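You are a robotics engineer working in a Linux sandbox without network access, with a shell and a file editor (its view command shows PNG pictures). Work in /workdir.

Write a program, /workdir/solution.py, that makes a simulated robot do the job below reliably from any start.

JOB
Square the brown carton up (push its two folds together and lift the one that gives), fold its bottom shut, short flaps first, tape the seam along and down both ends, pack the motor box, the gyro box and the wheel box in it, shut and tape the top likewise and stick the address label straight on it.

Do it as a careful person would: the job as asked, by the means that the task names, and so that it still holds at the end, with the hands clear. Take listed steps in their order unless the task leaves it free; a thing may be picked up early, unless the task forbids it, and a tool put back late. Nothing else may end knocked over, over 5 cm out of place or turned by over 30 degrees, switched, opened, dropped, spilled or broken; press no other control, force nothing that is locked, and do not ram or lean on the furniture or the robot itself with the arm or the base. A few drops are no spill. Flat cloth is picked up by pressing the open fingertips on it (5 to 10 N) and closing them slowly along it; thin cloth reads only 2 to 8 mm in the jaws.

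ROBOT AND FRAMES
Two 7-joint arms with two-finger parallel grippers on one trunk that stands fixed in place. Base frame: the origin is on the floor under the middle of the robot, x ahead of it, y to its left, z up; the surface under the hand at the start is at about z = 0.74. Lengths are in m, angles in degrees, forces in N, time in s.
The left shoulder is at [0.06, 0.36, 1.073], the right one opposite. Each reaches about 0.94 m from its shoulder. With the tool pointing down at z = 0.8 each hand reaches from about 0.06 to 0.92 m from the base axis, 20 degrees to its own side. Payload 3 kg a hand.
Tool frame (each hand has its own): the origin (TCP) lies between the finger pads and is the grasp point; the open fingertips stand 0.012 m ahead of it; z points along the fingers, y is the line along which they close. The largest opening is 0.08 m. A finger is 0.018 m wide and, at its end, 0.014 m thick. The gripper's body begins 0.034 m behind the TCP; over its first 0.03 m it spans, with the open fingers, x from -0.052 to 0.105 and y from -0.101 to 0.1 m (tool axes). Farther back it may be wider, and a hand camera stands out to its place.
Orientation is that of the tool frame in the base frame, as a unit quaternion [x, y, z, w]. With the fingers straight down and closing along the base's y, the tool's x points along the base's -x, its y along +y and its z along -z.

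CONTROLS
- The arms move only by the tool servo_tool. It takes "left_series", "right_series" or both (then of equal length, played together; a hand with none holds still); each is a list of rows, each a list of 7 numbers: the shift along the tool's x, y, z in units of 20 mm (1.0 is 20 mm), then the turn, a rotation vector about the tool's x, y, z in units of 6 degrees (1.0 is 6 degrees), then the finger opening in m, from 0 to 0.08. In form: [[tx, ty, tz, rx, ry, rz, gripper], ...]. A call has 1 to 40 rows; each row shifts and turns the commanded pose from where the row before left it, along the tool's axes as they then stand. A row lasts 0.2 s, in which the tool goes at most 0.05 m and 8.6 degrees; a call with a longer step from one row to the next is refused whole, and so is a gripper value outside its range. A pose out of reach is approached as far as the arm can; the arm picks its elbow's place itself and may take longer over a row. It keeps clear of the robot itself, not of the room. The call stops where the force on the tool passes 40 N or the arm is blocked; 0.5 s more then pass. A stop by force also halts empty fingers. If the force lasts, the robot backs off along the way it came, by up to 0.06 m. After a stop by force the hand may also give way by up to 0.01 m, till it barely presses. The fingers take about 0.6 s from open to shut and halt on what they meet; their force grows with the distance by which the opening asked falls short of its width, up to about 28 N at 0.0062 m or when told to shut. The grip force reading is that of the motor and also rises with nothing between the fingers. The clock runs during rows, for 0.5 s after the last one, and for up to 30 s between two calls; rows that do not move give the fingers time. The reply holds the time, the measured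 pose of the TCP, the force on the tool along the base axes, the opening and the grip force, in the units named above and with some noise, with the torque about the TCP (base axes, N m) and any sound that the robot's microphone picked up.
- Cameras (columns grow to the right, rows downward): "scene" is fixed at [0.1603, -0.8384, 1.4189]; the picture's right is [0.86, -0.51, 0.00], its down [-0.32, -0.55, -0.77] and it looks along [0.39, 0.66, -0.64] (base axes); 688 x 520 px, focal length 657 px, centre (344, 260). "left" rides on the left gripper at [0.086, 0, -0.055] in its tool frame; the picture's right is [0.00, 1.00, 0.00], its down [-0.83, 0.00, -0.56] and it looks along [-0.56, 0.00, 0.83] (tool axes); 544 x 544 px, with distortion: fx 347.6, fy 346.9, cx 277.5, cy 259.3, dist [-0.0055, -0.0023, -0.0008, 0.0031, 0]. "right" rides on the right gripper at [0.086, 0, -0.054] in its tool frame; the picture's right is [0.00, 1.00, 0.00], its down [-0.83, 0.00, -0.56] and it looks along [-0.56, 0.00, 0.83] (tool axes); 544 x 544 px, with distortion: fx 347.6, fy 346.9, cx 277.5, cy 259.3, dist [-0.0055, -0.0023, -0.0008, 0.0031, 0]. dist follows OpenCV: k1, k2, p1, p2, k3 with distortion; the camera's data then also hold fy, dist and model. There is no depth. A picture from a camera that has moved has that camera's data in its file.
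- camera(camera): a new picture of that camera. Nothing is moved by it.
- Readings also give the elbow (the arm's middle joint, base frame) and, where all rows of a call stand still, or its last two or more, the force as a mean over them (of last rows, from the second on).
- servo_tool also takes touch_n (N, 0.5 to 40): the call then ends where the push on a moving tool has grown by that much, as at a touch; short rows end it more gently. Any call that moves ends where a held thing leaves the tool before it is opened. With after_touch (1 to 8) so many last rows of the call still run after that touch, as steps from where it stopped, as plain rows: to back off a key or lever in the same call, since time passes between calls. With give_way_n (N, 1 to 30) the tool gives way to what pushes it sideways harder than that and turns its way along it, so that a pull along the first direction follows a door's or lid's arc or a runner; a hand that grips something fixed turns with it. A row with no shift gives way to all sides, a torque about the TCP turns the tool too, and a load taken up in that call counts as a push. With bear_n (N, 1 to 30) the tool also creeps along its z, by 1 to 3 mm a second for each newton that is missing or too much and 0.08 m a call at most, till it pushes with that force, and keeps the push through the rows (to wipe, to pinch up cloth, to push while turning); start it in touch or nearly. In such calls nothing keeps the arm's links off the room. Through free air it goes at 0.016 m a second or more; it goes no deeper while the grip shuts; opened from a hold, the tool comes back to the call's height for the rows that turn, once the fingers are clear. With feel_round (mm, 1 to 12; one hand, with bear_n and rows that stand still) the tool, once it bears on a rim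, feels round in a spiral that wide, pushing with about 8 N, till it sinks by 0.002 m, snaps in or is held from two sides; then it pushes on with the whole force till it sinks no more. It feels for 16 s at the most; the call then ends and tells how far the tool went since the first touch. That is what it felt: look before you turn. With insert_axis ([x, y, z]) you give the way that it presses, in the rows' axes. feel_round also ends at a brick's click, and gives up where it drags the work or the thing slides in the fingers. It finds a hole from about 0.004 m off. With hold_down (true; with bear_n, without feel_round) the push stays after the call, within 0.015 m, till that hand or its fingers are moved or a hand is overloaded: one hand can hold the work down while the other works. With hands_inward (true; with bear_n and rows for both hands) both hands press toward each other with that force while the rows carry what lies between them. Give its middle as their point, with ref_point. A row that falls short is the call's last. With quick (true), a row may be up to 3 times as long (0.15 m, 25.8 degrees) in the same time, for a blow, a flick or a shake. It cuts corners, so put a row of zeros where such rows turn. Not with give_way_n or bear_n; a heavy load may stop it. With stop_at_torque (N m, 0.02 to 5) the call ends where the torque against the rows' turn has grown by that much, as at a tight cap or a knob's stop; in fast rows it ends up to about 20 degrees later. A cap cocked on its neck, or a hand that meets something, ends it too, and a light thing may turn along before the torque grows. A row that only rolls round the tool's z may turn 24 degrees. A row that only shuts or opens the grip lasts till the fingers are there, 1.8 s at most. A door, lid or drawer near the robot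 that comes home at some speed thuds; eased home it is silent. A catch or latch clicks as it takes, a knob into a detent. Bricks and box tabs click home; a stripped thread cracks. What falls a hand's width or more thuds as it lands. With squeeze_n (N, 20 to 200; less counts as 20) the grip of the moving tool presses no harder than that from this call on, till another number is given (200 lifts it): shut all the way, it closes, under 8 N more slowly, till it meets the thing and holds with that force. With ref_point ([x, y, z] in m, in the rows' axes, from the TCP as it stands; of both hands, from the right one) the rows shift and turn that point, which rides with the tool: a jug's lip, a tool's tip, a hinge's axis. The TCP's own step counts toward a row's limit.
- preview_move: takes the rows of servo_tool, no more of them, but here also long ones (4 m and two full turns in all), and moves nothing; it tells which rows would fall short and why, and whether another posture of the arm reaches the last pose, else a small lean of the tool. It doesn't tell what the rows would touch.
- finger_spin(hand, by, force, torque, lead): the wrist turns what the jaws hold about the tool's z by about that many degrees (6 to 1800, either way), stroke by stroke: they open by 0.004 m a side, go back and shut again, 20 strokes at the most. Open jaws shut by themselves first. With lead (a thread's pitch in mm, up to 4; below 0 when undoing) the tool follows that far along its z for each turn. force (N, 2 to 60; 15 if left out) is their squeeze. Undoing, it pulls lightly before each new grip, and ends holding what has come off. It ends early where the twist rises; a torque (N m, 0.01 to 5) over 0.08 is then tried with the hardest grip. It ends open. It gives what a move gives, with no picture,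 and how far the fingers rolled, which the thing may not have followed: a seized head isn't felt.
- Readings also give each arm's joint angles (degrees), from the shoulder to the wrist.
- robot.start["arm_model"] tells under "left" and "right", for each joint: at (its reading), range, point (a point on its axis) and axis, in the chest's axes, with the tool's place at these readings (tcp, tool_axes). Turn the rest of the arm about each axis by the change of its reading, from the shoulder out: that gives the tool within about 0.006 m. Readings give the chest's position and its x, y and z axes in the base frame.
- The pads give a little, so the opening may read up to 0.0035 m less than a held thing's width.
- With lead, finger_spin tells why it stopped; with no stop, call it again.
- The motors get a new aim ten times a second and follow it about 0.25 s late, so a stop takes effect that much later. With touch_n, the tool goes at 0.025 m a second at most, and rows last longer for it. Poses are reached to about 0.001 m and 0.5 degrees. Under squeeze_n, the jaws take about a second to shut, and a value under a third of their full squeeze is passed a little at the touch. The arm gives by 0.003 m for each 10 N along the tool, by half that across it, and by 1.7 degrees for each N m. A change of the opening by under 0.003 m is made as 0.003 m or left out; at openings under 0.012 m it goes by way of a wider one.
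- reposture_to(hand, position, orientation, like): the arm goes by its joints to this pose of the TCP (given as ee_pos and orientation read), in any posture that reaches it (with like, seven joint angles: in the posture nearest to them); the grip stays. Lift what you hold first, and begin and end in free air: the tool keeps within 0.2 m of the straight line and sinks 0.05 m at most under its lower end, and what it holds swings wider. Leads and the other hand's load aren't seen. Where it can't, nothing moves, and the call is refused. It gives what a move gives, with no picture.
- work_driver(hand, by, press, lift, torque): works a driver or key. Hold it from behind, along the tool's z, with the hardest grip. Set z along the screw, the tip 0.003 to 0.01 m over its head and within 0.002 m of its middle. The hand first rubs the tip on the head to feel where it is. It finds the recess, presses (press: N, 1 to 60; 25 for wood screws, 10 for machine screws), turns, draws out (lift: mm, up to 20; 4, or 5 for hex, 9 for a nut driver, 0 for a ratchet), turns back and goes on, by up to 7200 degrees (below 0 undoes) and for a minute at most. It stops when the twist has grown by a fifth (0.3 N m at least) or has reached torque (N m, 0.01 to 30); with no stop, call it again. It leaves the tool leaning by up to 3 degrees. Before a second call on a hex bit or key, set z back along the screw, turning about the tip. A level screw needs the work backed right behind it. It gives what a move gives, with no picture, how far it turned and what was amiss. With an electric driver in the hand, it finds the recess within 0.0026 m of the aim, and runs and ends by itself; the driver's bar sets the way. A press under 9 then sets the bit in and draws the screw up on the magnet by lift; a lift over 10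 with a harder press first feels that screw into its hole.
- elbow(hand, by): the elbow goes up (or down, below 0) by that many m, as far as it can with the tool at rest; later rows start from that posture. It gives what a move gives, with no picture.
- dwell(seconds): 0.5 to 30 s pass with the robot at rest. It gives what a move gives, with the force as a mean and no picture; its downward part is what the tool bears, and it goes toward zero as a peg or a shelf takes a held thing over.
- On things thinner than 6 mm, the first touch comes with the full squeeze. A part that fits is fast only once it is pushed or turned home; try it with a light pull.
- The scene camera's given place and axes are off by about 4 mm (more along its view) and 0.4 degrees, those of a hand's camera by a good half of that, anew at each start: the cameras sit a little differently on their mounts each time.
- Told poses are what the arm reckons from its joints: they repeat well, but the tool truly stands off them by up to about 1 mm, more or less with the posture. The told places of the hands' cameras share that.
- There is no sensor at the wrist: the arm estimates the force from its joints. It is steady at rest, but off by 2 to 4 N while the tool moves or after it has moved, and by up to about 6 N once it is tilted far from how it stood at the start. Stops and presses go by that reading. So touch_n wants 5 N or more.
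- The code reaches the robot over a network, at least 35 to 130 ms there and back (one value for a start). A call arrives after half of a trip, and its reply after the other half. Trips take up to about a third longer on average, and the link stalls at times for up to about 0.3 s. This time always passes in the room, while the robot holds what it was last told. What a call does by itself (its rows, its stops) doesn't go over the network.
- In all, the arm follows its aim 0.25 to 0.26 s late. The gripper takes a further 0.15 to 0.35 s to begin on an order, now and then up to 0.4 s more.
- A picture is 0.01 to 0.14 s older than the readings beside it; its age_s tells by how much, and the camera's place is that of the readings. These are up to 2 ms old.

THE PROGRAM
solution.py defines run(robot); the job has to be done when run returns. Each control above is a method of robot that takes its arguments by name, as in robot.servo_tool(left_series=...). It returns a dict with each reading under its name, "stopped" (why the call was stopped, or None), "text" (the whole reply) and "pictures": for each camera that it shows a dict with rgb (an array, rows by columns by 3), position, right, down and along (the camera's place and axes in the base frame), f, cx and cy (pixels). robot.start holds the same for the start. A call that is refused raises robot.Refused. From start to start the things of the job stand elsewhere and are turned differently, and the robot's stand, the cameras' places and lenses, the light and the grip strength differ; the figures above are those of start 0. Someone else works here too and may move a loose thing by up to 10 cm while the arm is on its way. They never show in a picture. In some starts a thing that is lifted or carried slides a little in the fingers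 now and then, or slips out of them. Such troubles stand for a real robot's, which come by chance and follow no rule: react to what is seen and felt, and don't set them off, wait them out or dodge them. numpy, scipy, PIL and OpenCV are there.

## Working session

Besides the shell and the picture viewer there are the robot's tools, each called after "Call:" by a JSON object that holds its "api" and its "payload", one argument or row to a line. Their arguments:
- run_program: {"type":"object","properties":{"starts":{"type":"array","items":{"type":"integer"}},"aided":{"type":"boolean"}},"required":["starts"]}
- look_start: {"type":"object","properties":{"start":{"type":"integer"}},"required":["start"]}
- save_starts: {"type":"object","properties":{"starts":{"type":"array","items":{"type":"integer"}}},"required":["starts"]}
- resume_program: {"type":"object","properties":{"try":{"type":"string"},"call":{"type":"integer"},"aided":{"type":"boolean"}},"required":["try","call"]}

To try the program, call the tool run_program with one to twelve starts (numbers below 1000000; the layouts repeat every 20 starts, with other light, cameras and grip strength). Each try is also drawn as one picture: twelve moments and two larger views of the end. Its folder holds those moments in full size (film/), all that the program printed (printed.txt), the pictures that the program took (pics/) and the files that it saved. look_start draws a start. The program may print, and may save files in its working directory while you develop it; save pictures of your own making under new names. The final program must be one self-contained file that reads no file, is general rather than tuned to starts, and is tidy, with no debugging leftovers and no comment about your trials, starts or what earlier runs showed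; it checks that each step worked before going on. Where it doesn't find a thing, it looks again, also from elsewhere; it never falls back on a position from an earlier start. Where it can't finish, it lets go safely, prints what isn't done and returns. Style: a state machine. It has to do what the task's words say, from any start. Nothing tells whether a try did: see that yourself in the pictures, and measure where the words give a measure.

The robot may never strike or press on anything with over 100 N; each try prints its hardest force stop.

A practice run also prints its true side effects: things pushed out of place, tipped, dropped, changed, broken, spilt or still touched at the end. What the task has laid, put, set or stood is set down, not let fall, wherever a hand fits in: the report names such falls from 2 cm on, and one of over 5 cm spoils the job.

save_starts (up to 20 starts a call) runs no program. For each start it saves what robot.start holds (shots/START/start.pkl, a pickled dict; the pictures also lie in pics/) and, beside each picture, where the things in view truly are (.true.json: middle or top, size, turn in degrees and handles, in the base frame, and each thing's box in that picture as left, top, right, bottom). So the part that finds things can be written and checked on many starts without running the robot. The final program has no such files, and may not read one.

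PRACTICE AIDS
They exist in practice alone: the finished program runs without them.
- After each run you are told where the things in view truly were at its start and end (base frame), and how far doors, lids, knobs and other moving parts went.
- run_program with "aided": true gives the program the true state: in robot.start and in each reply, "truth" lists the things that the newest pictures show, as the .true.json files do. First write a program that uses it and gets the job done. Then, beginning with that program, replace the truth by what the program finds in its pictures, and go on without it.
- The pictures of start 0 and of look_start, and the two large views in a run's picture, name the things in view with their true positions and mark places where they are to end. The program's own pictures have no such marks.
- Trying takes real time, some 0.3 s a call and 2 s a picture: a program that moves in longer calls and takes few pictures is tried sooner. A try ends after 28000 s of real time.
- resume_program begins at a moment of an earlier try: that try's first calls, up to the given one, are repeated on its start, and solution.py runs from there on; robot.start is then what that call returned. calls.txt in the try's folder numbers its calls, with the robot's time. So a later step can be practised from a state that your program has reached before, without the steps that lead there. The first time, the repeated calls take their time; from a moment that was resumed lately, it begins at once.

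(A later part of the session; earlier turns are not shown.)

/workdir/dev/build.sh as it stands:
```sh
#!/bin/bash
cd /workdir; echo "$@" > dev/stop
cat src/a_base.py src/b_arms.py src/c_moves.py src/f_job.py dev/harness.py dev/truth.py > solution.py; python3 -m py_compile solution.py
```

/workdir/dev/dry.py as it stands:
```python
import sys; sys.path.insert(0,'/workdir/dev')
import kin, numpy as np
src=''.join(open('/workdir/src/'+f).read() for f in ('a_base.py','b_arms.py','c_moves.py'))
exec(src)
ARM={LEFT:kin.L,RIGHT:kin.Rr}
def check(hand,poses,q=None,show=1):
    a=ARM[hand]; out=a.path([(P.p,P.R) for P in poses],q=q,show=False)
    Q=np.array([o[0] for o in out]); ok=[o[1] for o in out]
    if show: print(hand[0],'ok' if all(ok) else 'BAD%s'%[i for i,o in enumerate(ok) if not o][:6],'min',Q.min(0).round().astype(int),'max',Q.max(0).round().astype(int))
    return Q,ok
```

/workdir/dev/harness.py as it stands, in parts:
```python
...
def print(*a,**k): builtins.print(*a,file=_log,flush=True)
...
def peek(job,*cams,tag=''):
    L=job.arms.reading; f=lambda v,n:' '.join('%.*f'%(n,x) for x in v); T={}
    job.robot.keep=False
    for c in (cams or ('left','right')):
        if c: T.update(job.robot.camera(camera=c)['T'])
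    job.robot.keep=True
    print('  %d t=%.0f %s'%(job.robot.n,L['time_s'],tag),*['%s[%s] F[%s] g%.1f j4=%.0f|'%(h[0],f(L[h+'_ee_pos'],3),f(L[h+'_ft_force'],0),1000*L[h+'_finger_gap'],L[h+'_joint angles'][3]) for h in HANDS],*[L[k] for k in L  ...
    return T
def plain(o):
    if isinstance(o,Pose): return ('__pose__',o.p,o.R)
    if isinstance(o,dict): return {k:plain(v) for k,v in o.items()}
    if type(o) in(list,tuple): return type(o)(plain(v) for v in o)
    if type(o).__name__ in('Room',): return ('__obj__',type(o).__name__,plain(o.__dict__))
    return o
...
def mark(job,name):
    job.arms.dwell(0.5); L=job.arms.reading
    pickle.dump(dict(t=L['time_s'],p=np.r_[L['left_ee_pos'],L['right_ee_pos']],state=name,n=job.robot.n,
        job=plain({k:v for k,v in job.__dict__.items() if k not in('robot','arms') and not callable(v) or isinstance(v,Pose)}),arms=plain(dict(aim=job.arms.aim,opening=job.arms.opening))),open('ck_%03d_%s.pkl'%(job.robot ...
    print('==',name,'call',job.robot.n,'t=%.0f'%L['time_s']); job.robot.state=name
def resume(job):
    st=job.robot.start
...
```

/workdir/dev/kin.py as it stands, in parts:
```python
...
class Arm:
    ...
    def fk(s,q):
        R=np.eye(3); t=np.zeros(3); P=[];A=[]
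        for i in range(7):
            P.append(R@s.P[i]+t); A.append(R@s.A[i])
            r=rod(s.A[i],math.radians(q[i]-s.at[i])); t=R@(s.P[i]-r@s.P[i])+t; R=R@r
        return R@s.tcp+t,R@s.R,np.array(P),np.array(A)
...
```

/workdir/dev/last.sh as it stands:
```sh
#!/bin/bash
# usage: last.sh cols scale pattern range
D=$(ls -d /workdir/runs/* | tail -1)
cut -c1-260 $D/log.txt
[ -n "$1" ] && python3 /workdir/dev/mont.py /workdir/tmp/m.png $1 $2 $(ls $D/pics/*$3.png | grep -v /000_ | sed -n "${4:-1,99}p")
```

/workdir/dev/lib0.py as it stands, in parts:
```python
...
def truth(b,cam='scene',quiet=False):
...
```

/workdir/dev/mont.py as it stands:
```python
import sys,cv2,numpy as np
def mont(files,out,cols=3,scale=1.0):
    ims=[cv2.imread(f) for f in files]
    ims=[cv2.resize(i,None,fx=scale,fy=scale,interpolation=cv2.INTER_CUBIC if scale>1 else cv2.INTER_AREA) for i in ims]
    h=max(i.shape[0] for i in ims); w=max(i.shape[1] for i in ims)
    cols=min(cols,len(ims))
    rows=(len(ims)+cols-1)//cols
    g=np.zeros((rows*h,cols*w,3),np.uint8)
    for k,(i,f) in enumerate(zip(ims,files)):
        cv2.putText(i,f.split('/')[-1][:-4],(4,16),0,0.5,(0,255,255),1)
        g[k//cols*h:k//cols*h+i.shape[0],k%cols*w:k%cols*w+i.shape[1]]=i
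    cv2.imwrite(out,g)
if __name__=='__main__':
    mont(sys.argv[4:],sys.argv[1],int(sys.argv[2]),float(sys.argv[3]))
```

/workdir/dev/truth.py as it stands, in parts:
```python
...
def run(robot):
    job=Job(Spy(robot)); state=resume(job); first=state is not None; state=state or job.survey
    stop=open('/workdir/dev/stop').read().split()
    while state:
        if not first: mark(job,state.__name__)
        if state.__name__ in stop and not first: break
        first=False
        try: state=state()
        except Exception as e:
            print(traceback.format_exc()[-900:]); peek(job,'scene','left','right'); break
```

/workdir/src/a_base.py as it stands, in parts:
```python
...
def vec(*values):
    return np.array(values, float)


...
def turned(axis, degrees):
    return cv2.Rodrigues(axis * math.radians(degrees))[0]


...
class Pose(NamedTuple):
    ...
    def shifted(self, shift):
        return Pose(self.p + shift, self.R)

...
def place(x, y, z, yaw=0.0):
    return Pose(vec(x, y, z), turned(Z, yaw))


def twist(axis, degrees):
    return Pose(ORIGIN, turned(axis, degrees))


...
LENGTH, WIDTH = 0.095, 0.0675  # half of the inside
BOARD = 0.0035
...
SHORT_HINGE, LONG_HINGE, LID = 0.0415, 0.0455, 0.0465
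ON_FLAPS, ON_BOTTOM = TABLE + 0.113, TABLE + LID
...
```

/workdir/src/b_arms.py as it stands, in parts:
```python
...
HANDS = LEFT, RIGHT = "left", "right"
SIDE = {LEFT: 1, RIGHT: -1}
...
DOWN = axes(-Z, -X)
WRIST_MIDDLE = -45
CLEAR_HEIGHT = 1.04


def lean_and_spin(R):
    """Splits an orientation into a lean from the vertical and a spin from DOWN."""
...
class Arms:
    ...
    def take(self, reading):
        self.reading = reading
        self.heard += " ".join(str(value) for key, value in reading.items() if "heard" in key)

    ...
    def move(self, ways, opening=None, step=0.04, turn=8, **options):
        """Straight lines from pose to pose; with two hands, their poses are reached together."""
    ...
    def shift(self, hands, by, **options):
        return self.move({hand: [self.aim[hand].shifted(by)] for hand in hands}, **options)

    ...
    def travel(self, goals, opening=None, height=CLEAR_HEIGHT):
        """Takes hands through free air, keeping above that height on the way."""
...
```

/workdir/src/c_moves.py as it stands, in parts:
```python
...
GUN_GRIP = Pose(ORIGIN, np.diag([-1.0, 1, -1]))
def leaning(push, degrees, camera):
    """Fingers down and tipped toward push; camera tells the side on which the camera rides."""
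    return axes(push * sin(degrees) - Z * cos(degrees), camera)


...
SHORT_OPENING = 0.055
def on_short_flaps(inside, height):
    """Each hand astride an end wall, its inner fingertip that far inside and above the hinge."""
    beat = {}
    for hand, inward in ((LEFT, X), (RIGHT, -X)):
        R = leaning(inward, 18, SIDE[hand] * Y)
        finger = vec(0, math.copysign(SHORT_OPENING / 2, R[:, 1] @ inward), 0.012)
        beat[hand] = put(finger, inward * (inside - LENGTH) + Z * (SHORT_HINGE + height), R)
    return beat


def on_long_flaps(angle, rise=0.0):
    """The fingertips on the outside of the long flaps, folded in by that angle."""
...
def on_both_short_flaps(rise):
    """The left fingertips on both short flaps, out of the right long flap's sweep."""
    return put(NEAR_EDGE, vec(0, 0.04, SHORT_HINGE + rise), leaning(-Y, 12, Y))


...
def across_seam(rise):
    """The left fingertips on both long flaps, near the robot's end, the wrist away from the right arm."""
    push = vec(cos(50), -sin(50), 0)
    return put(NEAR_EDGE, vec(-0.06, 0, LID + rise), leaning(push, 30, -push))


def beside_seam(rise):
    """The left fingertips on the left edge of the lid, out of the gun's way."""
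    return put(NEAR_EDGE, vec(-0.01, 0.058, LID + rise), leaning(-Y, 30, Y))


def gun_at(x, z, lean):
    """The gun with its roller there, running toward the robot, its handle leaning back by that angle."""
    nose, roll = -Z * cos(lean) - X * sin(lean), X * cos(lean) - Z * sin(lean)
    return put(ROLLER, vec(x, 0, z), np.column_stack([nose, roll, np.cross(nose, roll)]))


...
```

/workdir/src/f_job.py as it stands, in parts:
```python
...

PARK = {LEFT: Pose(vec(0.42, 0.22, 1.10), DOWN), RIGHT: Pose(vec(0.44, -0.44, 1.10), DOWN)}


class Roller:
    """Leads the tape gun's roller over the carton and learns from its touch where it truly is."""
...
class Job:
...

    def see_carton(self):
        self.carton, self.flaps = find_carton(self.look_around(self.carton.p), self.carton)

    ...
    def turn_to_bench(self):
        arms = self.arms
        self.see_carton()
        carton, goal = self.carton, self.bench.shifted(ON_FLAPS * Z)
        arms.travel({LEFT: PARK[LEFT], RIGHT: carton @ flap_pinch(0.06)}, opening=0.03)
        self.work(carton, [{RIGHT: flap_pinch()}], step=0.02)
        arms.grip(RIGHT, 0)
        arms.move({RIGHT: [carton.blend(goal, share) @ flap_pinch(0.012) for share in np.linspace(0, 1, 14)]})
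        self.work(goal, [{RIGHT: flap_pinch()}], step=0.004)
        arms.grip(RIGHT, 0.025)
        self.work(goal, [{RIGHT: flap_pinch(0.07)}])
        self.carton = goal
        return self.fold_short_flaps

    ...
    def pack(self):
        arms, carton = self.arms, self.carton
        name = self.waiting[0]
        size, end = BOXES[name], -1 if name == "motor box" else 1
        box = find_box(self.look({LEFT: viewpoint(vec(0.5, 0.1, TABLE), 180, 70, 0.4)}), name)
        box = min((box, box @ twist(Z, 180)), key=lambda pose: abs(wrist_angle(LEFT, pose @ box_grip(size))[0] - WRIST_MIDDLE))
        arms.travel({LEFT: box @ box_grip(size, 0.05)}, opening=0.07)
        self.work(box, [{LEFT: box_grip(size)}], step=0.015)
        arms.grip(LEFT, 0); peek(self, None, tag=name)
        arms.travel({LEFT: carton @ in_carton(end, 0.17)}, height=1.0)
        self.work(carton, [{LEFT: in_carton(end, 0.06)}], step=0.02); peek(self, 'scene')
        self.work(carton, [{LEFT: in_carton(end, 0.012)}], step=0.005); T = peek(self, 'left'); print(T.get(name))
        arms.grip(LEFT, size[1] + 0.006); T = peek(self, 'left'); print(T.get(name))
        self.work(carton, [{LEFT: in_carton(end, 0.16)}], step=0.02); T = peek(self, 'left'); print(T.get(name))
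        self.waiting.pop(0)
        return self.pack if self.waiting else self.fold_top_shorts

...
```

```bash
cd /workdir; dev/last.sh
```

```text
resumed /workdir/runs/035_start6/ck_150_splay.pkl
  155 t=280  l[0.471 -0.065 0.855] F[1 4 6] g60.1 j4=130| r[0.563 -0.278 0.854] F[-2 -2 5] g60.1 j4=133|  bbf=90.3 btf=-82.6 fbf=90.3 ftf=-81.8 lw=88.2 rbf=95 | C [0.499, -0.104, 0.786] yaw 14.0 tilt 90
   truth  bbf=90.2 btf=-47.1 fbf=90.3 ftf=-46.8 lbf=90 lw=88.2 rbf=95 | C [0.498, -0.104, 0.786] yaw 14.0 tilt 90
== pack call 162 t=295
   truth  btf=-47.1 fbf=90.3 ftf=-46.8 lw=88.2 | C [0.498, -0.104, 0.786] yaw 14.0 tilt 90
  167 t=307 motor box l[0.390 0.102 0.778] F[1 0 -0] g47.6 j4=150| r[0.439 -0.442 1.099] F[-0 -1 -0] g80.0 j4=141| 
  170 t=312  l[0.487 -0.177 0.849] F[1 1 -0] g47.6 j4=94| r[0.439 -0.442 1.099] F[0 -0 1] g80.0 j4=142|  bbf=90.2 btf=-47.1 fbf=90.3 ftf=-46.8 lbf=90 lw=88.2 rbf=95 | C [0.498, -0.104, 0.786] yaw 14.0 tilt 90
  172 t=315  l[0.489 -0.179 0.808] F[0 2 14] g47.6 j4=92| r[0.439 -0.442 1.099] F[1 -1 1] g80.0 j4=142|  bbf=90.2 btf=-68.4 fbf=90.3 ftf=-67.4 lbf=90 lw=88.2 rbf=95 | C [0.498, -0.104, 0.786] yaw 14.0 tilt 90
{'name': 'motor box', 'centre': [0.475, -0.182, 0.788], 'size': [0.068, 0.048, 0.036], 'yaw': -166.0, 'tilt': 1, 'foot_top_z': [0.769, 0.806]}
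  174 t=317  l[0.489 -0.180 0.811] F[-0 2 4] g54.2 j4=93| r[0.439 -0.442 1.099] F[0 -0 1] g80.0 j4=142|  bbf=90.2 btf=-62.6 fbf=90.3 ftf=-59.5 lbf=89.9 lw=88.2 rbf=95 | C [0.498, -0.104, 0.786] yaw 14.0 tilt 90
{'name': 'motor box', 'centre': [0.476, -0.184, 0.765], 'size': [0.068, 0.048, 0.036], 'yaw': -166.0, 'tilt': 0, 'foot_top_z': [0.747, 0.783]}
  176 t=319  l[0.488 -0.176 0.948] F[2 1 1] g54.2 j4=92| r[0.439 -0.442 1.099] F[0 -0 1] g80.0 j4=142|  bbf=90.2 btf=-47.1 fbf=90.3 ftf=-46.8 lbf=89.9 lw=88.2 | C [0.498, -0.103, 0.786] yaw 14.0 tilt 90
{'name': 'motor box', 'centre': [0.476, -0.183, 0.765], 'size': [0.068, 0.048, 0.036], 'yaw': -166.0, 'tilt': 0, 'foot_top_z': [0.747, 0.783]}
== pack call 177 t=320
   truth  btf=-47.1 fbf=90.3 ftf=-46.8 lw=88.2 | C [0.498, -0.103, 0.786] yaw 14.0 tilt 90
  182 t=336 gyro box l[0.508 0.092 0.767] F[0 1 1] g40.2 j4=131| r[0.439 -0.442 1.099] F[0 -1 0] g80.0 j4=142| 
  185 t=344  l[0.544 -0.163 0.848] F[-1 -0 0] g40.2 j4=87| r[0.439 -0.442 1.099] F[-1 -0 -0] g80.0 j4=142|  bbf=90.2 btf=-47.1 fbf=90.3 ftf=-46.8 lbf=89.9 rbf=95 rw=88.2 | C [0.498, -0.103, 0.786] yaw 14.0 tilt 90
  187 t=346  l[0.545 -0.164 0.807] F[1 2 14] g40.2 j4=85| r[0.439 -0.442 1.099] F[-1 -0 -0] g80.0 j4=142|  bbf=90.2 btf=-67.9 fbf=90.3 ftf=-69.6 lbf=89.9 lw=88.2 rbf=95 | C [0.498, -0.103, 0.786] yaw 14.0 tilt 90
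{'name': 'gyro box', 'centre': [0.559, -0.161, 0.793], 'size': [0.06, 0.042, 0.026], 'yaw': -166.0, 'tilt': 1, 'foot_top_z': [0.779, 0.806]}
  189 t=350  l[0.545 -0.166 0.812] F[1 2 4] g48.4 j4=85| r[0.439 -0.442 1.099] F[-2 -0 -0] g80.0 j4=141|  bbf=90.2 btf=-60.2 fbf=90.3 ftf=-58.9 lbf=89.9 lw=88.2 rbf=89.9 | C [0.498, -0.103, 0.786] yaw 14.0 tilt 90
{'name': 'gyro box', 'centre': [0.56, -0.162, 0.76], 'size': [0.06, 0.042, 0.026], 'yaw': -166.0, 'tilt': 0, 'foot_top_z': [0.747, 0.773]}
  191 t=352  l[0.544 -0.162 0.948] F[2 -0 2] g48.4 j4=85| r[0.439 -0.442 1.099] F[-1 -0 -1] g80.0 j4=141|  bbf=90.1 btf=-47.1 fbf=90.3 ftf=-46.8 lw=88.2 rbf=89.9 | C [0.498, -0.103, 0.786] yaw 14.0 tilt 90
{'name': 'gyro box', 'centre': [0.56, -0.162, 0.76], 'size': [0.06, 0.042, 0.026], 'yaw': -166.0, 'tilt': 0, 'foot_top_z': [0.747, 0.773]}
== pack call 192 t=353
   truth  btf=-47.1 fbf=90.3 ftf=-46.8 lw=88.2 | C [0.498, -0.103, 0.786] yaw 14.0 tilt 90
   STOP 196 stopped in row 4 (left hand): the force on the tool passed its limit at 40 N (the readings are from after the stop); the commanded pose is now the measured one
Traceback (most recent call last):
  File "solution.py", line 823, in run
    try: state=state()
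               ~~~~~^^
  File "solution.py", line 675, in pack
    self.work(box, [{LEFT: box_grip(size)}], step=0.015)
    ~~~~~~~~~^^^^^^^^^^^^^^^^^^^^^^^^^^^^^^^^^^^^^^^^^^^
  File "solution.py", line 478, in work
    return self.arms.move(at(frame, beats), **options)
           ~~~~~~~~~~~~~~^^^^^^^^^^^^^^^^^^^^^^^^^^^^^
  File "solution.py", line 225, in move
    return self.play(paths, **options)
           ~~~~~~~~~^^^^^^^^^^^^^^^^^^
  File "solution.py", line 206, in play
    raise Trouble("a move was stopped: " + stopped.split(";")[0].split(" (the")[0])
<run_path>.Trouble: a move was stopped: stopped in row 4 (left hand): the force on the tool passed its limit at 40 N

  199 t=363  l[0.521 0.206 0.780] F[2 1 2] g69.8 j4=138| r[0.439 -0.442 1.099] F[-1 -1 -0] g80.0 j4=142|  btf=-47.1 fbf=90.3 ftf=-46.8 rbf=89.9 rw=88.2 | C [0.498, -0.103, 0.786] yaw 14.0 tilt 90
```

```bash
cd /workdir; python3 - <<'E'
p='src/f_job.py'; s=open(p).read()
s=s.replace('''    def see_carton(self):''','''    def slide(self, hand, touch, way, opening):
        """Presses the fingertips on a thing and draws it along; touch is the hand's pose in its frames."""
        arms = self.arms
        arms.travel({hand: (way[0] @ touch).shifted(0.03 * Z)}, opening=opening)
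        arms.shift([hand], -0.027 * Z, step=0.01)
        arms.shift([hand], -0.008 * Z, step=0.003); peek(self, None, tag='press')
        arms.move({hand: [(frame @ touch).shifted(-0.005 * Z) for frame in way]}, step=0.01, turn=4); peek(self, None, tag='slid')
        arms.shift([hand], 0.04 * Z, step=0.015)

    def see_carton(self):''')
s=s.replace('''        box = min((box, box @ twist(Z, 180))''','''        if name == "wheel box" and box.p[0] > 0.5:
            self.slide(LEFT, Pose(vec(0, 0, size[2] / 2 + 0.012), box.R.T @ DOWN), [box, box.shifted(vec(-0.04, 0.03, 0))], 0.014)
            return self.pack
        box = min((box, box @ twist(Z, 180))''')
open(p,'w').write(s)
E
dev/build.sh take_gun
```

```text
(no output)
```

Call:
{"api": "resume_program", "payload": {
  "try": "036_start6",
  "call": 192,
  "aided": true
}}

```text
start 6: the program ran to its end; ended at 403 s after 31 calls; force stops 0; side effects: none; picture: runs/037_start6/film.png
truly, at the start (base frame, m): brown carton middle [0.498, -0.112, 0.742], turned -95.0 degrees; motor box middle [0.377, 0.095, 0.758], turned -157.0 degrees; brown carton inside top [0.46, -0.108, 0.811], turned -95.0 degrees; gyro box middle [0.496, 0.084, 0.753], turned 31.0 degrees; wheel box middle [0.512, 0.195, 0.755], turned -133.0 degrees; address label middle [0.63, 0.109, 0.815], turned -59.0 degrees; label feeder middle [0.663, 0.128, 0.777], turned -59.0 degrees; brown carton back wall middle [0.486, -0.246, 0.75], turned to 178.0 degrees (shut 90.0, open 0.0); brown carton right wall middle [0.483, -0.274, 0.744], turned to 2.0 degrees (shut 90.0, open 0.0); brown carton back bottom flap middle [0.407, -0.238, 0.75], turned to 0.0 degrees (shut 90.0, open 0.0); brown carton right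 bottom flap middle [0.408, -0.266, 0.744], turned to -0.0 degrees (shut 90.0, open 0.0); brown carton back top flap middle [0.564, -0.253, 0.75], turned to 0.0 degrees (shut 90.0, open 0.0); brown carton right top flap middle [0.558, -0.28, 0.744], turned to -0.0 degrees (shut 90.0, open 0.0); brown carton front bottom flap middle [0.42, -0.104, 0.742], turned to 0.0 degrees (shut 90.0, open 0.0); brown carton left wall middle [0.501, -0.084, 0.748], turned to 2.0 degrees (shut 90.0, open 0.0); brown carton front top flap middle [0.577, -0.119, 0.742], turned to 0.0 degrees (shut 90.0, open 0.0)
truly, at the end (base frame, m): brown carton middle [0.498, -0.103, 0.786], turned 14.0 degrees; motor box middle [0.476, -0.183, 0.765], turned -166.0 degrees; brown carton inside top [0.515, -0.17, 0.748], turned 14.0 degrees; gyro box middle [0.56, -0.162, 0.76], turned -166.0 degrees; wheel box middle [0.561, -0.163, 0.788], turned 14.0 degrees; address label middle [0.63, 0.109, 0.815], turned -59.0 degrees; brown carton right top flap middle [0.611, -0.146, 0.862], turned to 0.0 degrees (shut 90.0, open 0.0); brown carton right wall middle [0.611, -0.146, 0.786], turned to 88.2 degrees (shut 90.0, open 0.0); brown carton back top flap middle [0.542, -0.261, 0.854], turned to -47.1 degrees (shut 90.0, open 0.0); brown carton front top flap middle [0.492, -0.079, 0.855], turned to -46.8 degrees (shut 90.0, open 0.0); brown carton right bottom flap middle [0.577, -0.156, 0.746], turned to 89.9 degrees (shut 90.0, open 0.0); brown carton back wall middle [0.536, -0.237, 0.786], turned to 91.8 degrees (shut 90.0, open 0.0); brown carton back bottom flap middle [0.527, -0.203, 0.742], turned to 90.1 degrees (shut 90.0, open 0.0); carton leaflet middle [0.874, -0.14, 0.873], turned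 -90.0 degrees; brown carton front bottom flap middle [0.506, -0.137, 0.742], turned to 90.3 degrees (shut 90.0, open 0.0); brown carton left top flap middle [0.423, -0.194, 0.862], turned to -0.0 degrees (shut 90.0, open 0.0)
truly, parts that move: brown carton back wall turns from 90 (shut) to 0 (open) degrees: 178 at the start, 91.8 to 178 on the way, 91.8 at the end; brown carton right wall turns from 90 (shut) to 0 (open) degrees: 2 at the start, 2 to 88.2 on the way, 88.2 at the end; brown carton back bottom flap turns from 90 (shut) to 0 (open) degrees: 0 at the start, 0 to 90.3 on the way, 90.1 at the end; brown carton right bottom flap turns from 90 (shut) to 0 (open) degrees: -0 at the start, -0 to 95 on the way, 89.9 at the end; brown carton back top flap turns from 90 (shut) to 0 (open) degrees: 0 at the start, -82.7 to 1.2 on the way, -47.1 at the end; brown carton right top flap turns from 90 (shut) to 0 (open) degrees: -0 at the start, -0 to -0 on the way, 0 at the end; brown carton front bottom flap turns from 90 (shut) to 0 (open) degrees: 0 at the start, 0 to 90.3 on the way, 90.3 at the end; brown carton left wall turns from 90 (shut) to 0 (open) degrees: 2 at the start, 2 to 88.2 on the way, 88.2 at the end
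```

```bash
cd /workdir; dev/last.sh
```

```text
resumed /workdir/runs/036_start6/ck_192_pack.pkl
   truth  btf=-47.1 fbf=90.3 ftf=-46.8 lbf=89.9 lw=88.2 | C [0.498, -0.103, 0.786] yaw 14.0 tilt 90
  197 t=362 press l[0.512 0.195 0.782] F[-4 2 16] g14.4 j4=139| r[0.438 -0.442 1.099] F[-1 -1 -0] g80.0 j4=141| 
  198 t=364 slid l[0.474 0.224 0.782] F[3 -2 14] g14.0 j4=148| r[0.439 -0.442 1.099] F[-1 -1 -1] g80.0 j4=141| 
== pack call 200 t=366
   truth  btf=-47.1 fbf=90.3 ftf=-46.8 lbf=89.9 lw=88.2 | C [0.498, -0.103, 0.786] yaw 14.0 tilt 90
  205 t=378 wheel box l[0.484 0.236 0.771] F[2 1 -0] g41.3 j4=145| r[0.439 -0.442 1.099] F[-2 -1 -0] g80.0 j4=141| 
  208 t=385  l[0.544 -0.162 0.849] F[2 0 0] g41.3 j4=86| r[0.439 -0.442 1.099] F[-1 -0 -0] g80.0 j4=141|  bbf=90.1 btf=-47.1 fbf=90.3 ftf=-46.8 lbf=89.9 lw=88.2 rbf=89.9 | C [0.498, -0.103, 0.786] yaw 14.0 tilt 90
  210 t=388  l[0.546 -0.165 0.807] F[-0 1 14] g41.3 j4=84| r[0.438 -0.442 1.099] F[-1 -0 -1] g80.0 j4=141|  bbf=90.1 btf=-68.9 fbf=90.3 ftf=-68.5 lbf=89.9 lw=88.2 rbf=89.9 | C [0.498, -0.103, 0.786] yaw 14.0 tilt 90
{'name': 'wheel box', 'centre': [0.561, -0.161, 0.791], 'size': [0.086, 0.045, 0.03], 'yaw': 14.0, 'tilt': 0, 'foot_top_z': [0.775, 0.806]}
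  212 t=390  l[0.546 -0.165 0.812] F[1 0 3] g51.5 j4=84| r[0.439 -0.442 1.099] F[-0 -1 -1] g80.0 j4=141|  bbf=90.1 btf=-60.9 fbf=90.3 ftf=-58.5 lbf=89.9 lw=88.2 rbf=89.9 | C [0.498, -0.103, 0.786] yaw 14.0 tilt 90
{'name': 'wheel box', 'centre': [0.561, -0.163, 0.788], 'size': [0.086, 0.045, 0.03], 'yaw': 14.0, 'tilt': 0, 'foot_top_z': [0.773, 0.803]}
  214 t=393  l[0.544 -0.162 0.948] F[2 1 1] g51.5 j4=85| r[0.439 -0.442 1.099] F[-0 -1 -1] g80.0 j4=141|  bbf=90.1 btf=-47.1 fbf=90.3 ftf=-46.8 lw=88.2 rbf=89.9 | C [0.498, -0.103, 0.786] yaw 14.0 tilt 90
{'name': 'wheel box', 'centre': [0.561, -0.163, 0.788], 'size': [0.086, 0.045, 0.03], 'yaw': 14.0, 'tilt': 0, 'foot_top_z': [0.773, 0.803]}
== fold_top_shorts call 215 t=394
   truth  bbf=90.1 btf=-47.1 fbf=90.3 ftf=-46.8 lbf=89.9 lw=88.2 | C [0.498, -0.103, 0.786] yaw 14.0 tilt 90
   NOTE 220 ['left hand out of reach, approached as far as the arm can: row 7 (row 7: the arm would meet the other arm; short by 0.013 m and 2.0 degrees)']
Traceback (most recent call last):
  File "solution.py", line 835, in run
    try: state=state()
               ~~~~~^^
  File "solution.py", line 702, in fold_top_shorts
    arms.travel({LEFT: carton @ on_short_flaps(-0.018, 0.1)[LEFT]})
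    ~~~~~~~~~~~^^^^^^^^^^^^^^^^^^^^^^^^^^^^^^^^^^^^^^^^^^^^^^^^^^^^
  File "solution.py", line 255, in travel
    self.move(ways, opening=opening, step=0.048, turn=8.4)
    ~~~~~~~~~^^^^^^^^^^^^^^^^^^^^^^^^^^^^^^^^^^^^^^^^^^^^^
  File "solution.py", line 225, in move
    return self.play(paths, **options)
           ~~~~~~~~~^^^^^^^^^^^^^^^^^^
  File "solution.py", line 209, in play
    raise Trouble("a pose was out of reach")
<run_path>.Trouble: a pose was out of reach

  223 t=402  l[0.398 0.003 1.069] F[1 0 0] g55.0 j4=133| r[0.654 -0.137 0.932] F[-0 0 -1] g55.0 j4=86|  bbf=90.1 btf=-47.1 fbf=90.3 ftf=-46.8 rbf=89.9 rw=88.2 | C [0.498, -0.103, 0.786] yaw 14.0 tilt 90
```

```bash
cd /workdir; python3 - <<'E'
p='dev/harness.py'; s=open(p).read()
s=s.replace("def plain(o):","def joints(job):\n    L=job.arms.reading\n    for h in HANDS: print('     ',h[0],np.round(L[h+'_joint angles']).astype(int),'elbow',np.round(L[h+'_elbow'],2))\ndef plain(o):")
s=s.replace("job.robot.state=name\n","job.robot.state=name; joints(job)\n")
open(p,'w').write(s)
p='dev/truth.py'; s=open(p).read()
s=s.replace("peek(job,'scene','left','right'); break","peek(job,'scene','left','right'); joints(job); break")
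open(p,'w').write(s)
E
dev/build.sh take_gun; python3 dev/mont.py tmp/m.png 2 0.8 $(ls runs/037_start6/pics/*scene.png | tail -1) runs/037_start6/film/$(ls runs/037_start6/film | tail -1)
```

```text
(no output)
```

View /workdir/tmp/m.png

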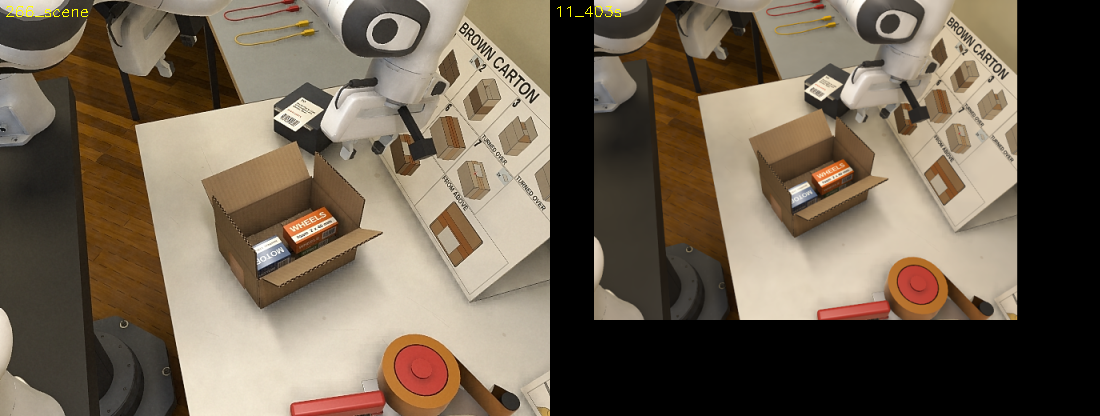

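Call:
{"api": "resume_program", "payload": {
  "try": "037_start6",
  "call": 215,
  "aided": true
}}

```text
start 6: the program ran to its end; ended at 403 s after 8 calls; force stops 0; side effects: none; picture: runs/038_start6/film.png
truly, at the start (base frame, m): brown carton middle [0.498, -0.112, 0.742], turned -95.0 degrees; motor box middle [0.377, 0.095, 0.758], turned -157.0 degrees; brown carton inside top [0.46, -0.108, 0.811], turned -95.0 degrees; gyro box middle [0.496, 0.084, 0.753], turned 31.0 degrees; wheel box middle [0.512, 0.195, 0.755], turned -133.0 degrees; address label middle [0.63, 0.109, 0.815], turned -59.0 degrees; label feeder middle [0.663, 0.128, 0.777], turned -59.0 degrees; brown carton back wall middle [0.486, -0.246, 0.75], turned to 178.0 degrees (shut 90.0, open 0.0); brown carton right wall middle [0.483, -0.274, 0.744], turned to 2.0 degrees (shut 90.0, open 0.0); brown carton back bottom flap middle [0.407, -0.238, 0.75], turned to 0.0 degrees (shut 90.0, open 0.0); brown carton right bottom flap middle [0.408, -0.266, 0.744], turned to -0.0 degrees (shut 90.0, open 0.0); brown carton back top flap middle [0.564, -0.253, 0.75], turned to 0.0 degrees (shut 90.0, open 0.0); brown carton right top flap middle [0.558, -0.28, 0.744], turned to -0.0 degrees (shut 90.0, open 0.0); brown carton front bottom flap middle [0.42, -0.104, 0.742], turned to 0.0 degrees (shut 90.0, open 0.0); brown carton left wall middle [0.501, -0.084, 0.748], turned to 2.0 degrees (shut 90.0, open 0.0); brown carton front top flap middle [0.577, -0.119, 0.742], turned to 0.0 degrees (shut 90.0, open 0.0)
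truly, at the end (base frame, m): brown carton middle [0.498, -0.103, 0.786], turned 14.0 degrees; motor box middle [0.476, -0.183, 0.765], turned -166.0 degrees; brown carton inside top [0.515, -0.17, 0.748], turned 14.0 degrees; gyro box middle [0.56, -0.162, 0.76], turned -166.0 degrees; wheel box middle [0.561, -0.163, 0.788], turned 14.0 degrees; address label middle [0.63, 0.109, 0.815], turned -59.0 degrees; brown carton right top flap middle [0.611, -0.146, 0.862], turned to 0.0 degrees (shut 90.0, open 0.0); brown carton right wall middle [0.611, -0.146, 0.786], turned to 88.2 degrees (shut 90.0, open 0.0); brown carton back top flap middle [0.542, -0.261, 0.854], turned to -47.1 degrees (shut 90.0, open 0.0); brown carton front top flap middle [0.492, -0.079, 0.855], turned to -46.8 degrees (shut 90.0, open 0.0); brown carton right bottom flap middle [0.577, -0.156, 0.746], turned to 89.9 degrees (shut 90.0, open 0.0); brown carton back wall middle [0.536, -0.237, 0.786], turned to 91.8 degrees (shut 90.0, open 0.0); carton leaflet middle [0.874, -0.14, 0.873], turned -90.0 degrees; brown carton back bottom flap middle [0.527, -0.203, 0.742], turned to 90.1 degrees (shut 90.0, open 0.0); brown carton front bottom flap middle [0.506, -0.137, 0.742], turned to 90.3 degrees (shut 90.0, open 0.0); brown carton left top flap middle [0.423, -0.194, 0.862], turned to -0.0 degrees (shut 90.0, open 0.0)
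truly, parts that move: brown carton back wall turns from 90 (shut) to 0 (open) degrees: 178 at the start, 91.8 to 178 on the way, 91.8 at the end; brown carton right wall turns from 90 (shut) to 0 (open) degrees: 2 at the start, 2 to 88.2 on the way, 88.2 at the end; brown carton back bottom flap turns from 90 (shut) to 0 (open) degrees: 0 at the start, 0 to 90.1 on the way, 90.1 at the end; brown carton right bottom flap turns from 90 (shut) to 0 (open) degrees: -0 at the start, -0 to 89.9 on the way, 89.9 at the end; brown carton back top flap turns from 90 (shut) to 0 (open) degrees: 0 at the start, -68.9 to 0 on the way, -47.1 at the end; brown carton right top flap turns from 90 (shut) to 0 (open) degrees: -0 at the start, -0 to -0 on the way, 0 at the end; brown carton front bottom flap turns from 90 (shut) to 0 (open) degrees: 0 at the start, 0 to 90.3 on the way, 90.3 at the end; brown carton left wall turns from 90 (shut) to 0 (open) degrees: 2 at the start, 2 to 88.2 on the way, 88.2 at the end
```

```bash
cd /workdir; dev/last.sh | tail -4
```

```text
  223 t=403  l[0.399 0.004 1.068] F[0 1 0] g55.0 j4=133| r[0.654 -0.137 0.932] F[0 -1 -1] g55.0 j4=86|  bbf=90.1 btf=-47.1 fbf=90.3 ftf=-46.8 rbf=89.9 rw=88.2 | C [0.498, -0.103, 0.786] yaw 14.0 tilt 90
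      l [ 58 -12  -9 133 -12  55  17] elbow [0.08 0.35 1.4 ]
      r [  60   49  -55   86   37   85 -105] elbow [ 0.25 -0.16  1.25]
```

```bash
cd /workdir; cat > tmp/t1.py <<'E'
exec(open('/workdir/dev/dry.py').read())
for h,p in ((LEFT,vec(0.44,0.24,1.08)),(RIGHT,vec(0.46,-0.42,1.08))):
    a=ARM[h]; q=np.array([0,-10,0,140,0,55,0.])
    from scipy.optimize import least_squares
    def f(x):
        q=np.insert(x,2,0); pp,R=a.fk(q)[:2]; return np.r_[pp-p,0.2*Rotation.from_matrix(R@DOWN.T).as_rotvec()]
    r=least_squares(f,np.delete(q,2)); print(h,np.insert(r.x,2,0).round(),r.cost)
E
python3 tmp/t1.py; python3 - <<'E'
p='src/f_job.py'; s=open(p).read()
s=s.replace("PARK = {LEFT: Pose(vec(0.42, 0.22, 1.10), DOWN), RIGHT: Pose(vec(0.44, -0.44, 1.10), DOWN)}\n\n\n","")
s=s.replace('''        self.see_carton()
        carton = self.carton
        arms.travel({LEFT: PARK[LEFT], RIGHT: carton @ on_short_flaps(-0.018, 0.1)[RIGHT]}, opening=SHORT_OPENING)
        arms.travel({LEFT: carton @ on_short_flaps(-0.018, 0.1)[LEFT]})''','''        self.see_carton()
        carton = self.carton
        arms.park(); joints(self)
        arms.travel({RIGHT: carton @ on_short_flaps(-0.018, 0.1)[RIGHT]}, opening=SHORT_OPENING)
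        arms.travel({LEFT: carton @ on_short_flaps(-0.018, 0.1)[LEFT]}, opening=SHORT_OPENING); joints(self)''')
open(p,'w').write(s)
p='src/b_arms.py'; s=open(p).read()
s=s.replace("CLEAR_HEIGHT = 1.04\n","""CLEAR_HEIGHT = 1.04
PARK = {LEFT: Pose(vec(0.44, 0.24, 1.08), DOWN), RIGHT: Pose(vec(0.46, -0.42, 1.08), DOWN)}
PARK_JOINTS = {LEFT: [18, -25, 0, 145, 0, 60, 18], RIGHT: [-9, -24, 0, 144, 0, 60, -9]}
""")
s+='''
    def park(self, hands=HANDS):
        """Takes the hands out of the way, and elbows that have wandered back to their usual places."""
        self.travel({hand: PARK[hand] for hand in hands})
        for hand in hands:
            if np.abs(vec(*self.reading[hand + "_joint angles"]) - PARK_JOINTS[hand]).max() > 15:
                print('   reposture', hand, self.reading[hand + "_joint angles"], self.reading['time_s'])
                self.take(self.robot.reposture_to(hand=hand, position=PARK[hand].p.tolist(), like=PARK_JOINTS[hand],
                                                  orientation=Rotation.from_matrix(DOWN).as_quat().tolist()))
                print('   ->', self.reading[hand + "_joint angles"], self.reading['time_s'], self.reading['text'][:150])
'''
open(p,'w').write(s)
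E
dev/build.sh take_gun
```

```text
left [ 18. -27.   0. 144.  -0.  62.  18.] 1.7855162870248638e-12
right [ -9. -25.   0. 143.  -0.  62.  -9.] 1.6511268532613658e-15
```

Call:
{"api": "resume_program", "payload": {
  "try": "037_start6",
  "call": 215,
  "aided": true
}}

```text
start 6: the program ran to its end; ended at 414 s after 11 calls; force stops 0; side effects: none; picture: runs/039_start6/film.png
truly, at the start (base frame, m): brown carton middle [0.498, -0.112, 0.742], turned -95.0 degrees; motor box middle [0.377, 0.095, 0.758], turned -157.0 degrees; brown carton inside top [0.46, -0.108, 0.811], turned -95.0 degrees; gyro box middle [0.496, 0.084, 0.753], turned 31.0 degrees; wheel box middle [0.512, 0.195, 0.755], turned -133.0 degrees; address label middle [0.63, 0.109, 0.815], turned -59.0 degrees; label feeder middle [0.663, 0.128, 0.777], turned -59.0 degrees; brown carton back wall middle [0.486, -0.246, 0.75], turned to 178.0 degrees (shut 90.0, open 0.0); brown carton right wall middle [0.483, -0.274, 0.744], turned to 2.0 degrees (shut 90.0, open 0.0); brown carton back bottom flap middle [0.407, -0.238, 0.75], turned to 0.0 degrees (shut 90.0, open 0.0); brown carton right bottom flap middle [0.408, -0.266, 0.744], turned to -0.0 degrees (shut 90.0, open 0.0); brown carton back top flap middle [0.564, -0.253, 0.75], turned to 0.0 degrees (shut 90.0, open 0.0); brown carton right top flap middle [0.558, -0.28, 0.744], turned to -0.0 degrees (shut 90.0, open 0.0); brown carton front bottom flap middle [0.42, -0.104, 0.742], turned to 0.0 degrees (shut 90.0, open 0.0); brown carton left wall middle [0.501, -0.084, 0.748], turned to 2.0 degrees (shut 90.0, open 0.0); brown carton front top flap middle [0.577, -0.119, 0.742], turned to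 0.0 degrees (shut 90.0, open 0.0)
truly, at the end (base frame, m): brown carton middle [0.498, -0.103, 0.786], turned 14.0 degrees; motor box middle [0.476, -0.183, 0.765], turned -166.0 degrees; brown carton inside top [0.515, -0.17, 0.748], turned 14.0 degrees; gyro box middle [0.56, -0.162, 0.76], turned -166.0 degrees; wheel box middle [0.561, -0.163, 0.788], turned 14.0 degrees; address label middle [0.63, 0.109, 0.815], turned -59.0 degrees; brown carton right top flap middle [0.611, -0.146, 0.862], turned to 0.0 degrees (shut 90.0, open 0.0); brown carton right wall middle [0.611, -0.146, 0.786], turned to 88.2 degrees (shut 90.0, open 0.0); brown carton back top flap middle [0.542, -0.261, 0.854], turned to -47.1 degrees (shut 90.0, open 0.0); brown carton front top flap middle [0.492, -0.079, 0.855], turned to -46.8 degrees (shut 90.0, open 0.0); brown carton left top flap middle [0.423, -0.194, 0.862], turned to -0.0 degrees (shut 90.0, open 0.0); brown carton right bottom flap middle [0.577, -0.156, 0.746], turned to 89.9 degrees (shut 90.0, open 0.0); brown carton back wall middle [0.536, -0.237, 0.786], turned to 91.8 degrees (shut 90.0, open 0.0); carton leaflet middle [0.874, -0.14, 0.873], turned -90.0 degrees; brown carton back bottom flap middle [0.527, -0.203, 0.742], turned to 90.1 degrees (shut 90.0, open 0.0); brown carton front bottom flap middle [0.506, -0.137, 0.742], turned to 90.3 degrees (shut 90.0, open 0.0)
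truly, parts that move: brown carton back wall turns from 90 (shut) to 0 (open) degrees: 178 at the start, 91.8 to 178 on the way, 91.8 at the end; brown carton right wall turns from 90 (shut) to 0 (open) degrees: 2 at the start, 2 to 88.2 on the way, 88.2 at the end; brown carton back bottom flap turns from 90 (shut) to 0 (open) degrees: 0 at the start, 0 to 90.1 on the way, 90.1 at the end; brown carton right bottom flap turns from 90 (shut) to 0 (open) degrees: -0 at the start, -0 to 89.9 on the way, 89.9 at the end; brown carton back top flap turns from 90 (shut) to 0 (open) degrees: 0 at the start, -47.1 to 0 on the way, -47.1 at the end; brown carton right top flap turns from 90 (shut) to 0 (open) degrees: -0 at the start, -0 to -0 on the way, 0 at the end; brown carton front bottom flap turns from 90 (shut) to 0 (open) degrees: 0 at the start, 0 to 90.3 on the way, 90.3 at the end; brown carton left wall turns from 90 (shut) to 0 (open) degrees: 2 at the start, 2 to 88.2 on the way, 88.2 at the end
```

```bash
cd /workdir; dev/last.sh
```

```text
resumed /workdir/runs/037_start6/ck_215_fold_top_shorts.pkl
   truth  bbf=90.1 btf=-47.1 fbf=90.3 ftf=-46.8 lbf=89.9 lw=88.2 rbf=89.9 | C [0.498, -0.103, 0.786] yaw 14.0 tilt 90
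   reposture left [43.7, -28.9, -24.1, 143.9, -12.6, 63.7, 28.1] 399.6
   -> [16.4, -26.8, 1.0, 144.4, 0.6, 62.2, 17.1] 401.2 time_s: 401.2
left_ee_pos: [0.4399, 0.24, 1.0801]
left_orientation: [-0.001, 1.0, -0.001, 0.001]
left_ft_force: [-0.2, 0.8, 0.2]
left_ft_torque: [-0.0
   reposture right [105.9, 48.8, -124.8, 141.1, 39.8, 75.8, -42.1] 401.2
   -> [-9.5, -25.5, 0.8, 143.4, 0.4, 62.1, -9.0] 405.6 time_s: 405.6
left_ee_pos: [0.4403, 0.2396, 1.0802]
left_orientation: [-0.001, 1.0, -0.001, 0.002]
left_ft_force: [0.8, 1.8, 0.7]
left_ft_torque: [-0.
      l [ 16 -27   1 144   0  62  17] elbow [-0.01  0.38  1.39]
      r [-10 -26   1 143   0  62  -9] elbow [-0.   -0.35  1.39]
   NOTE 223 ['left hand out of reach, approached as far as the arm can: row 11 (row 11: the arm would meet the other arm; short by 0.02 m and 4.0 degrees)']
Traceback (most recent call last):
  File "solution.py", line 849, in run
    try: state=state()
               ~~~~~^^
  File "solution.py", line 713, in fold_top_shorts
    arms.travel({LEFT: carton @ on_short_flaps(-0.018, 0.1)[LEFT]}, opening=SHORT_OPENING); joints(self)
    ~~~~~~~~~~~^^^^^^^^^^^^^^^^^^^^^^^^^^^^^^^^^^^^^^^^^^^^^^^^^^^^^^^^^^^^^^^^^^^^^^^^^^^
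  File "solution.py", line 257, in travel
    self.move(ways, opening=opening, step=0.048, turn=8.4)
    ~~~~~~~~~^^^^^^^^^^^^^^^^^^^^^^^^^^^^^^^^^^^^^^^^^^^^^
  File "solution.py", line 227, in move
    return self.play(paths, **options)
           ~~~~~~~~~^^^^^^^^^^^^^^^^^^
  File "solution.py", line 211, in play
    raise Trouble("a pose was out of reach")
<run_path>.Trouble: a pose was out of reach

  226 t=414  l[0.387 -0.144 1.046] F[1 0 -0] g55.0 j4=113| r[0.656 -0.135 0.933] F[-1 -0 0] g55.0 j4=87|  bbf=90.1 btf=-47.1 fbf=90.3 ftf=-46.8 rbf=89.9 rw=88.2 | C [0.498, -0.103, 0.786] yaw 14.0 tilt 90
      l [ 36   9  26 113 -23  57   8] elbow [0.14 0.26 1.37]
      r [  9  35  14  87  -6  76 -80] elbow [ 0.3  -0.3   1.29]
```

```bash
cd /workdir; cat >> dev/dry.py <<'E'
def segdist(a,b,c,d):
    t=np.linspace(0,1,15)[:,None]; P=a+t*(b-a); Q=c+t*(d-c); return np.linalg.norm(P[:,None]-Q[None],axis=2).min()
def caps(h,q):
    p,R,P,A=ARM[h].fk(q)
    return dict(upper=(P[0],P[2],0.065),elbow=(P[2],P[3],0.065),fore=(P[3],P[4],0.065),wrist=(P[4],P[6]-R[:,2]*0.107,0.06),top=(P[6]-R[:,2]*0.14,P[6]-R[:,2]*0.0,0.05))
def armgap(ql,qr):
    return min((round(segdist(a,b,c,d)-r-s,3),n,m) for n,(a,b,r) in caps(LEFT,ql).items() for m,(c,d,s) in caps(RIGHT,qr).items())
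E
python3 - <<'E'
p='src/c_moves.py'; s=open(p).read()
s=s.replace("R = leaning(inward, 18, SIDE[hand] * Y)","R = leaning(inward, 18, SIDE[hand] * Y) @ turned(Y, -18)")
open(p,'w').write(s)
E
cat > tmp/t1.py <<'E'
exec(open('/workdir/dev/dry.py').read())
print(armgap([36,9,26,113,-23,57,8],[9,35,14,87,-6,76,-80]),armgap([58,-12,-9,133,-12,55,17],[60,49,-55,86,37,85,-105]))
print(on_short_flaps(0,0))
print(ARM[LEFT].fk(PARK_JOINTS[LEFT])[2])
end,top=LENGTH+BOARD,LID
G=lambda *s: gun_at(*s)@GUN_GRIP
for z in (ON_FLAPS,ON_BOTTOM):
  for c in [(0.52,-0.17,14),(0.56,-0.17,14),(0.52,-0.10,22),(0.52,-0.25,7)]:
    C=place(c[0],c[1],z,c[2]); print(c,round(z,3))
    for nm,beats in dict(short=[on_short_flaps(-0.018,0.1),on_short_flaps(0.03,0.042),on_short_flaps(0.03,-0.01)],long=[on_long_flaps(-10,0.07),on_long_flaps(45),on_long_flaps(92)],
        hold=[{LEFT:on_both_short_flaps(0),RIGHT:on_long_flaps(55)[RIGHT]},{LEFT:on_both_short_flaps(0.09),RIGHT:on_long_flaps(55)[RIGHT]}],
        tape=[{LEFT:across_seam(0),RIGHT:G(end+0.03,top+0.06,10)},{LEFT:across_seam(0),RIGHT:G(end,top-0.05,25)},{LEFT:across_seam(0.05),RIGHT:G(end-0.075,top,20)},{LEFT:beside_seam(0),RIGHT:G(-0.03,top,-10)},{LEFT:beside_seam(0),RIGHT:G(-end,top-0.05,-55)}]).items():
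        Q={h:check(h,[C@b[h] for b in beats],q=np.array(PARK_JOINTS[h],float),show=0)[0] for h in HANDS}
        print('   ',nm,*['%.3f %s/%s |'%armgap(a,b) for a,b in zip(Q[LEFT],Q[RIGHT])])
E
python3 tmp/t1.py
```

```text
(np.float64(-0.003), 'wrist', 'fore') (np.float64(0.032), 'top', 'fore')
{'left': Pose(p=array([-0.125,  0.004,  0.044]), R=array([[ 0.095,  0.951,  0.294],
       [ 0.951,  0.   , -0.309],
       [-0.294,  0.309, -0.905]])), 'right': Pose(p=array([ 0.125, -0.004,  0.044]), R=array([[-0.095, -0.951, -0.294],
       [-0.951,  0.   ,  0.309],
       [-0.294,  0.309, -0.905]]))}
[[ 0.06   0.36   1.073]
 [ 0.06   0.36   1.073]
 [-0.067  0.401  1.359]
 [ 0.004  0.378  1.394]
 [ 0.36   0.263  1.274]
 [ 0.36   0.263  1.274]
 [ 0.443  0.236  1.167]]
(0.52, -0.17, 14) 0.853
    short 0.051 wrist/fore | 0.059 wrist/fore | 0.071 wrist/fore |
    long 0.162 top/top | 0.077 top/top | 0.045 top/top |
    hold 0.039 top/top | 0.045 top/fore |
    tape 0.163 wrist/fore | 0.131 wrist/fore | 0.134 wrist/fore | 0.128 top/top | 0.208 top/top |
(0.56, -0.17, 14) 0.853
    short 0.032 wrist/fore | 0.048 wrist/fore | 0.060 wrist/fore |
    long 0.162 top/top | 0.077 top/top | 0.045 top/top |
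    hold 0.039 top/top | 0.046 top/fore |
    tape 0.148 wrist/fore | 0.116 wrist/fore | 0.129 wrist/fore | 0.128 top/top | 0.208 top/top |
(0.52, -0.1, 22) 0.853
    short 0.040 wrist/fore | 0.053 wrist/fore | 0.065 wrist/fore |
    long 0.162 top/top | 0.077 top/top | 0.045 top/top |
    hold 0.039 top/top | 0.047 top/fore |
    tape 0.153 wrist/fore | 0.121 wrist/fore | 0.133 wrist/fore | 0.128 top/top | 0.208 top/top |
(0.52, -0.25, 7) 0.853
    short 0.048 wrist/fore | 0.056 wrist/fore | 0.070 wrist/fore |
    long 0.162 top/top | 0.077 top/top | 0.045 top/top |
    hold 0.039 top/top | 0.041 top/fore |
    tape 0.158 wrist/fore | 0.124 wrist/fore | 0.126 wrist/fore | 0.128 top/top | 0.208 top/top |
(0.52, -0.17, 14) 0.786
    short 0.077 wrist/fore | 0.075 wrist/fore | 0.086 wrist/fore |
    long 0.162 top/top | 0.077 top/top | 0.045 top/top |
    hold 0.039 top/top | 0.038 top/fore |
    tape 0.184 wrist/fore | 0.143 wrist/fore | 0.148 wrist/fore | 0.128 top/top | 0.208 top/top |
(0.56, -0.17, 14) 0.786
    short 0.055 wrist/fore | 0.063 wrist/fore | 0.074 wrist/fore |
    long 0.162 top/top | 0.077 top/top | 0.045 top/top |
    hold 0.039 top/top | 0.040 top/fore |
    tape 0.166 wrist/fore | 0.122 wrist/fore | 0.140 wrist/fore | 0.128 top/top | 0.208 top/top |
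(0.52, -0.1, 22) 0.786
    short 0.063 wrist/fore | 0.068 wrist/fore | 0.078 wrist/fore |
    long 0.162 top/top | 0.077 top/top | 0.045 top/top |
    hold 0.039 top/top | 0.041 top/fore |
    tape 0.172 wrist/fore | 0.129 wrist/fore | 0.144 wrist/fore | 0.128 top/top | 0.208 top/top |
(0.52, -0.25, 7) 0.786
    short 0.076 top/fore | 0.074 wrist/fore | 0.086 wrist/fore |
    long 0.162 top/top | 0.077 top/top | 0.045 top/top |
    hold 0.039 top/top | 0.033 top/fore |
    tape 0.182 wrist/fore | 0.140 wrist/fore | 0.142 wrist/fore | 0.128 top/top | 0.208 top/top |
```

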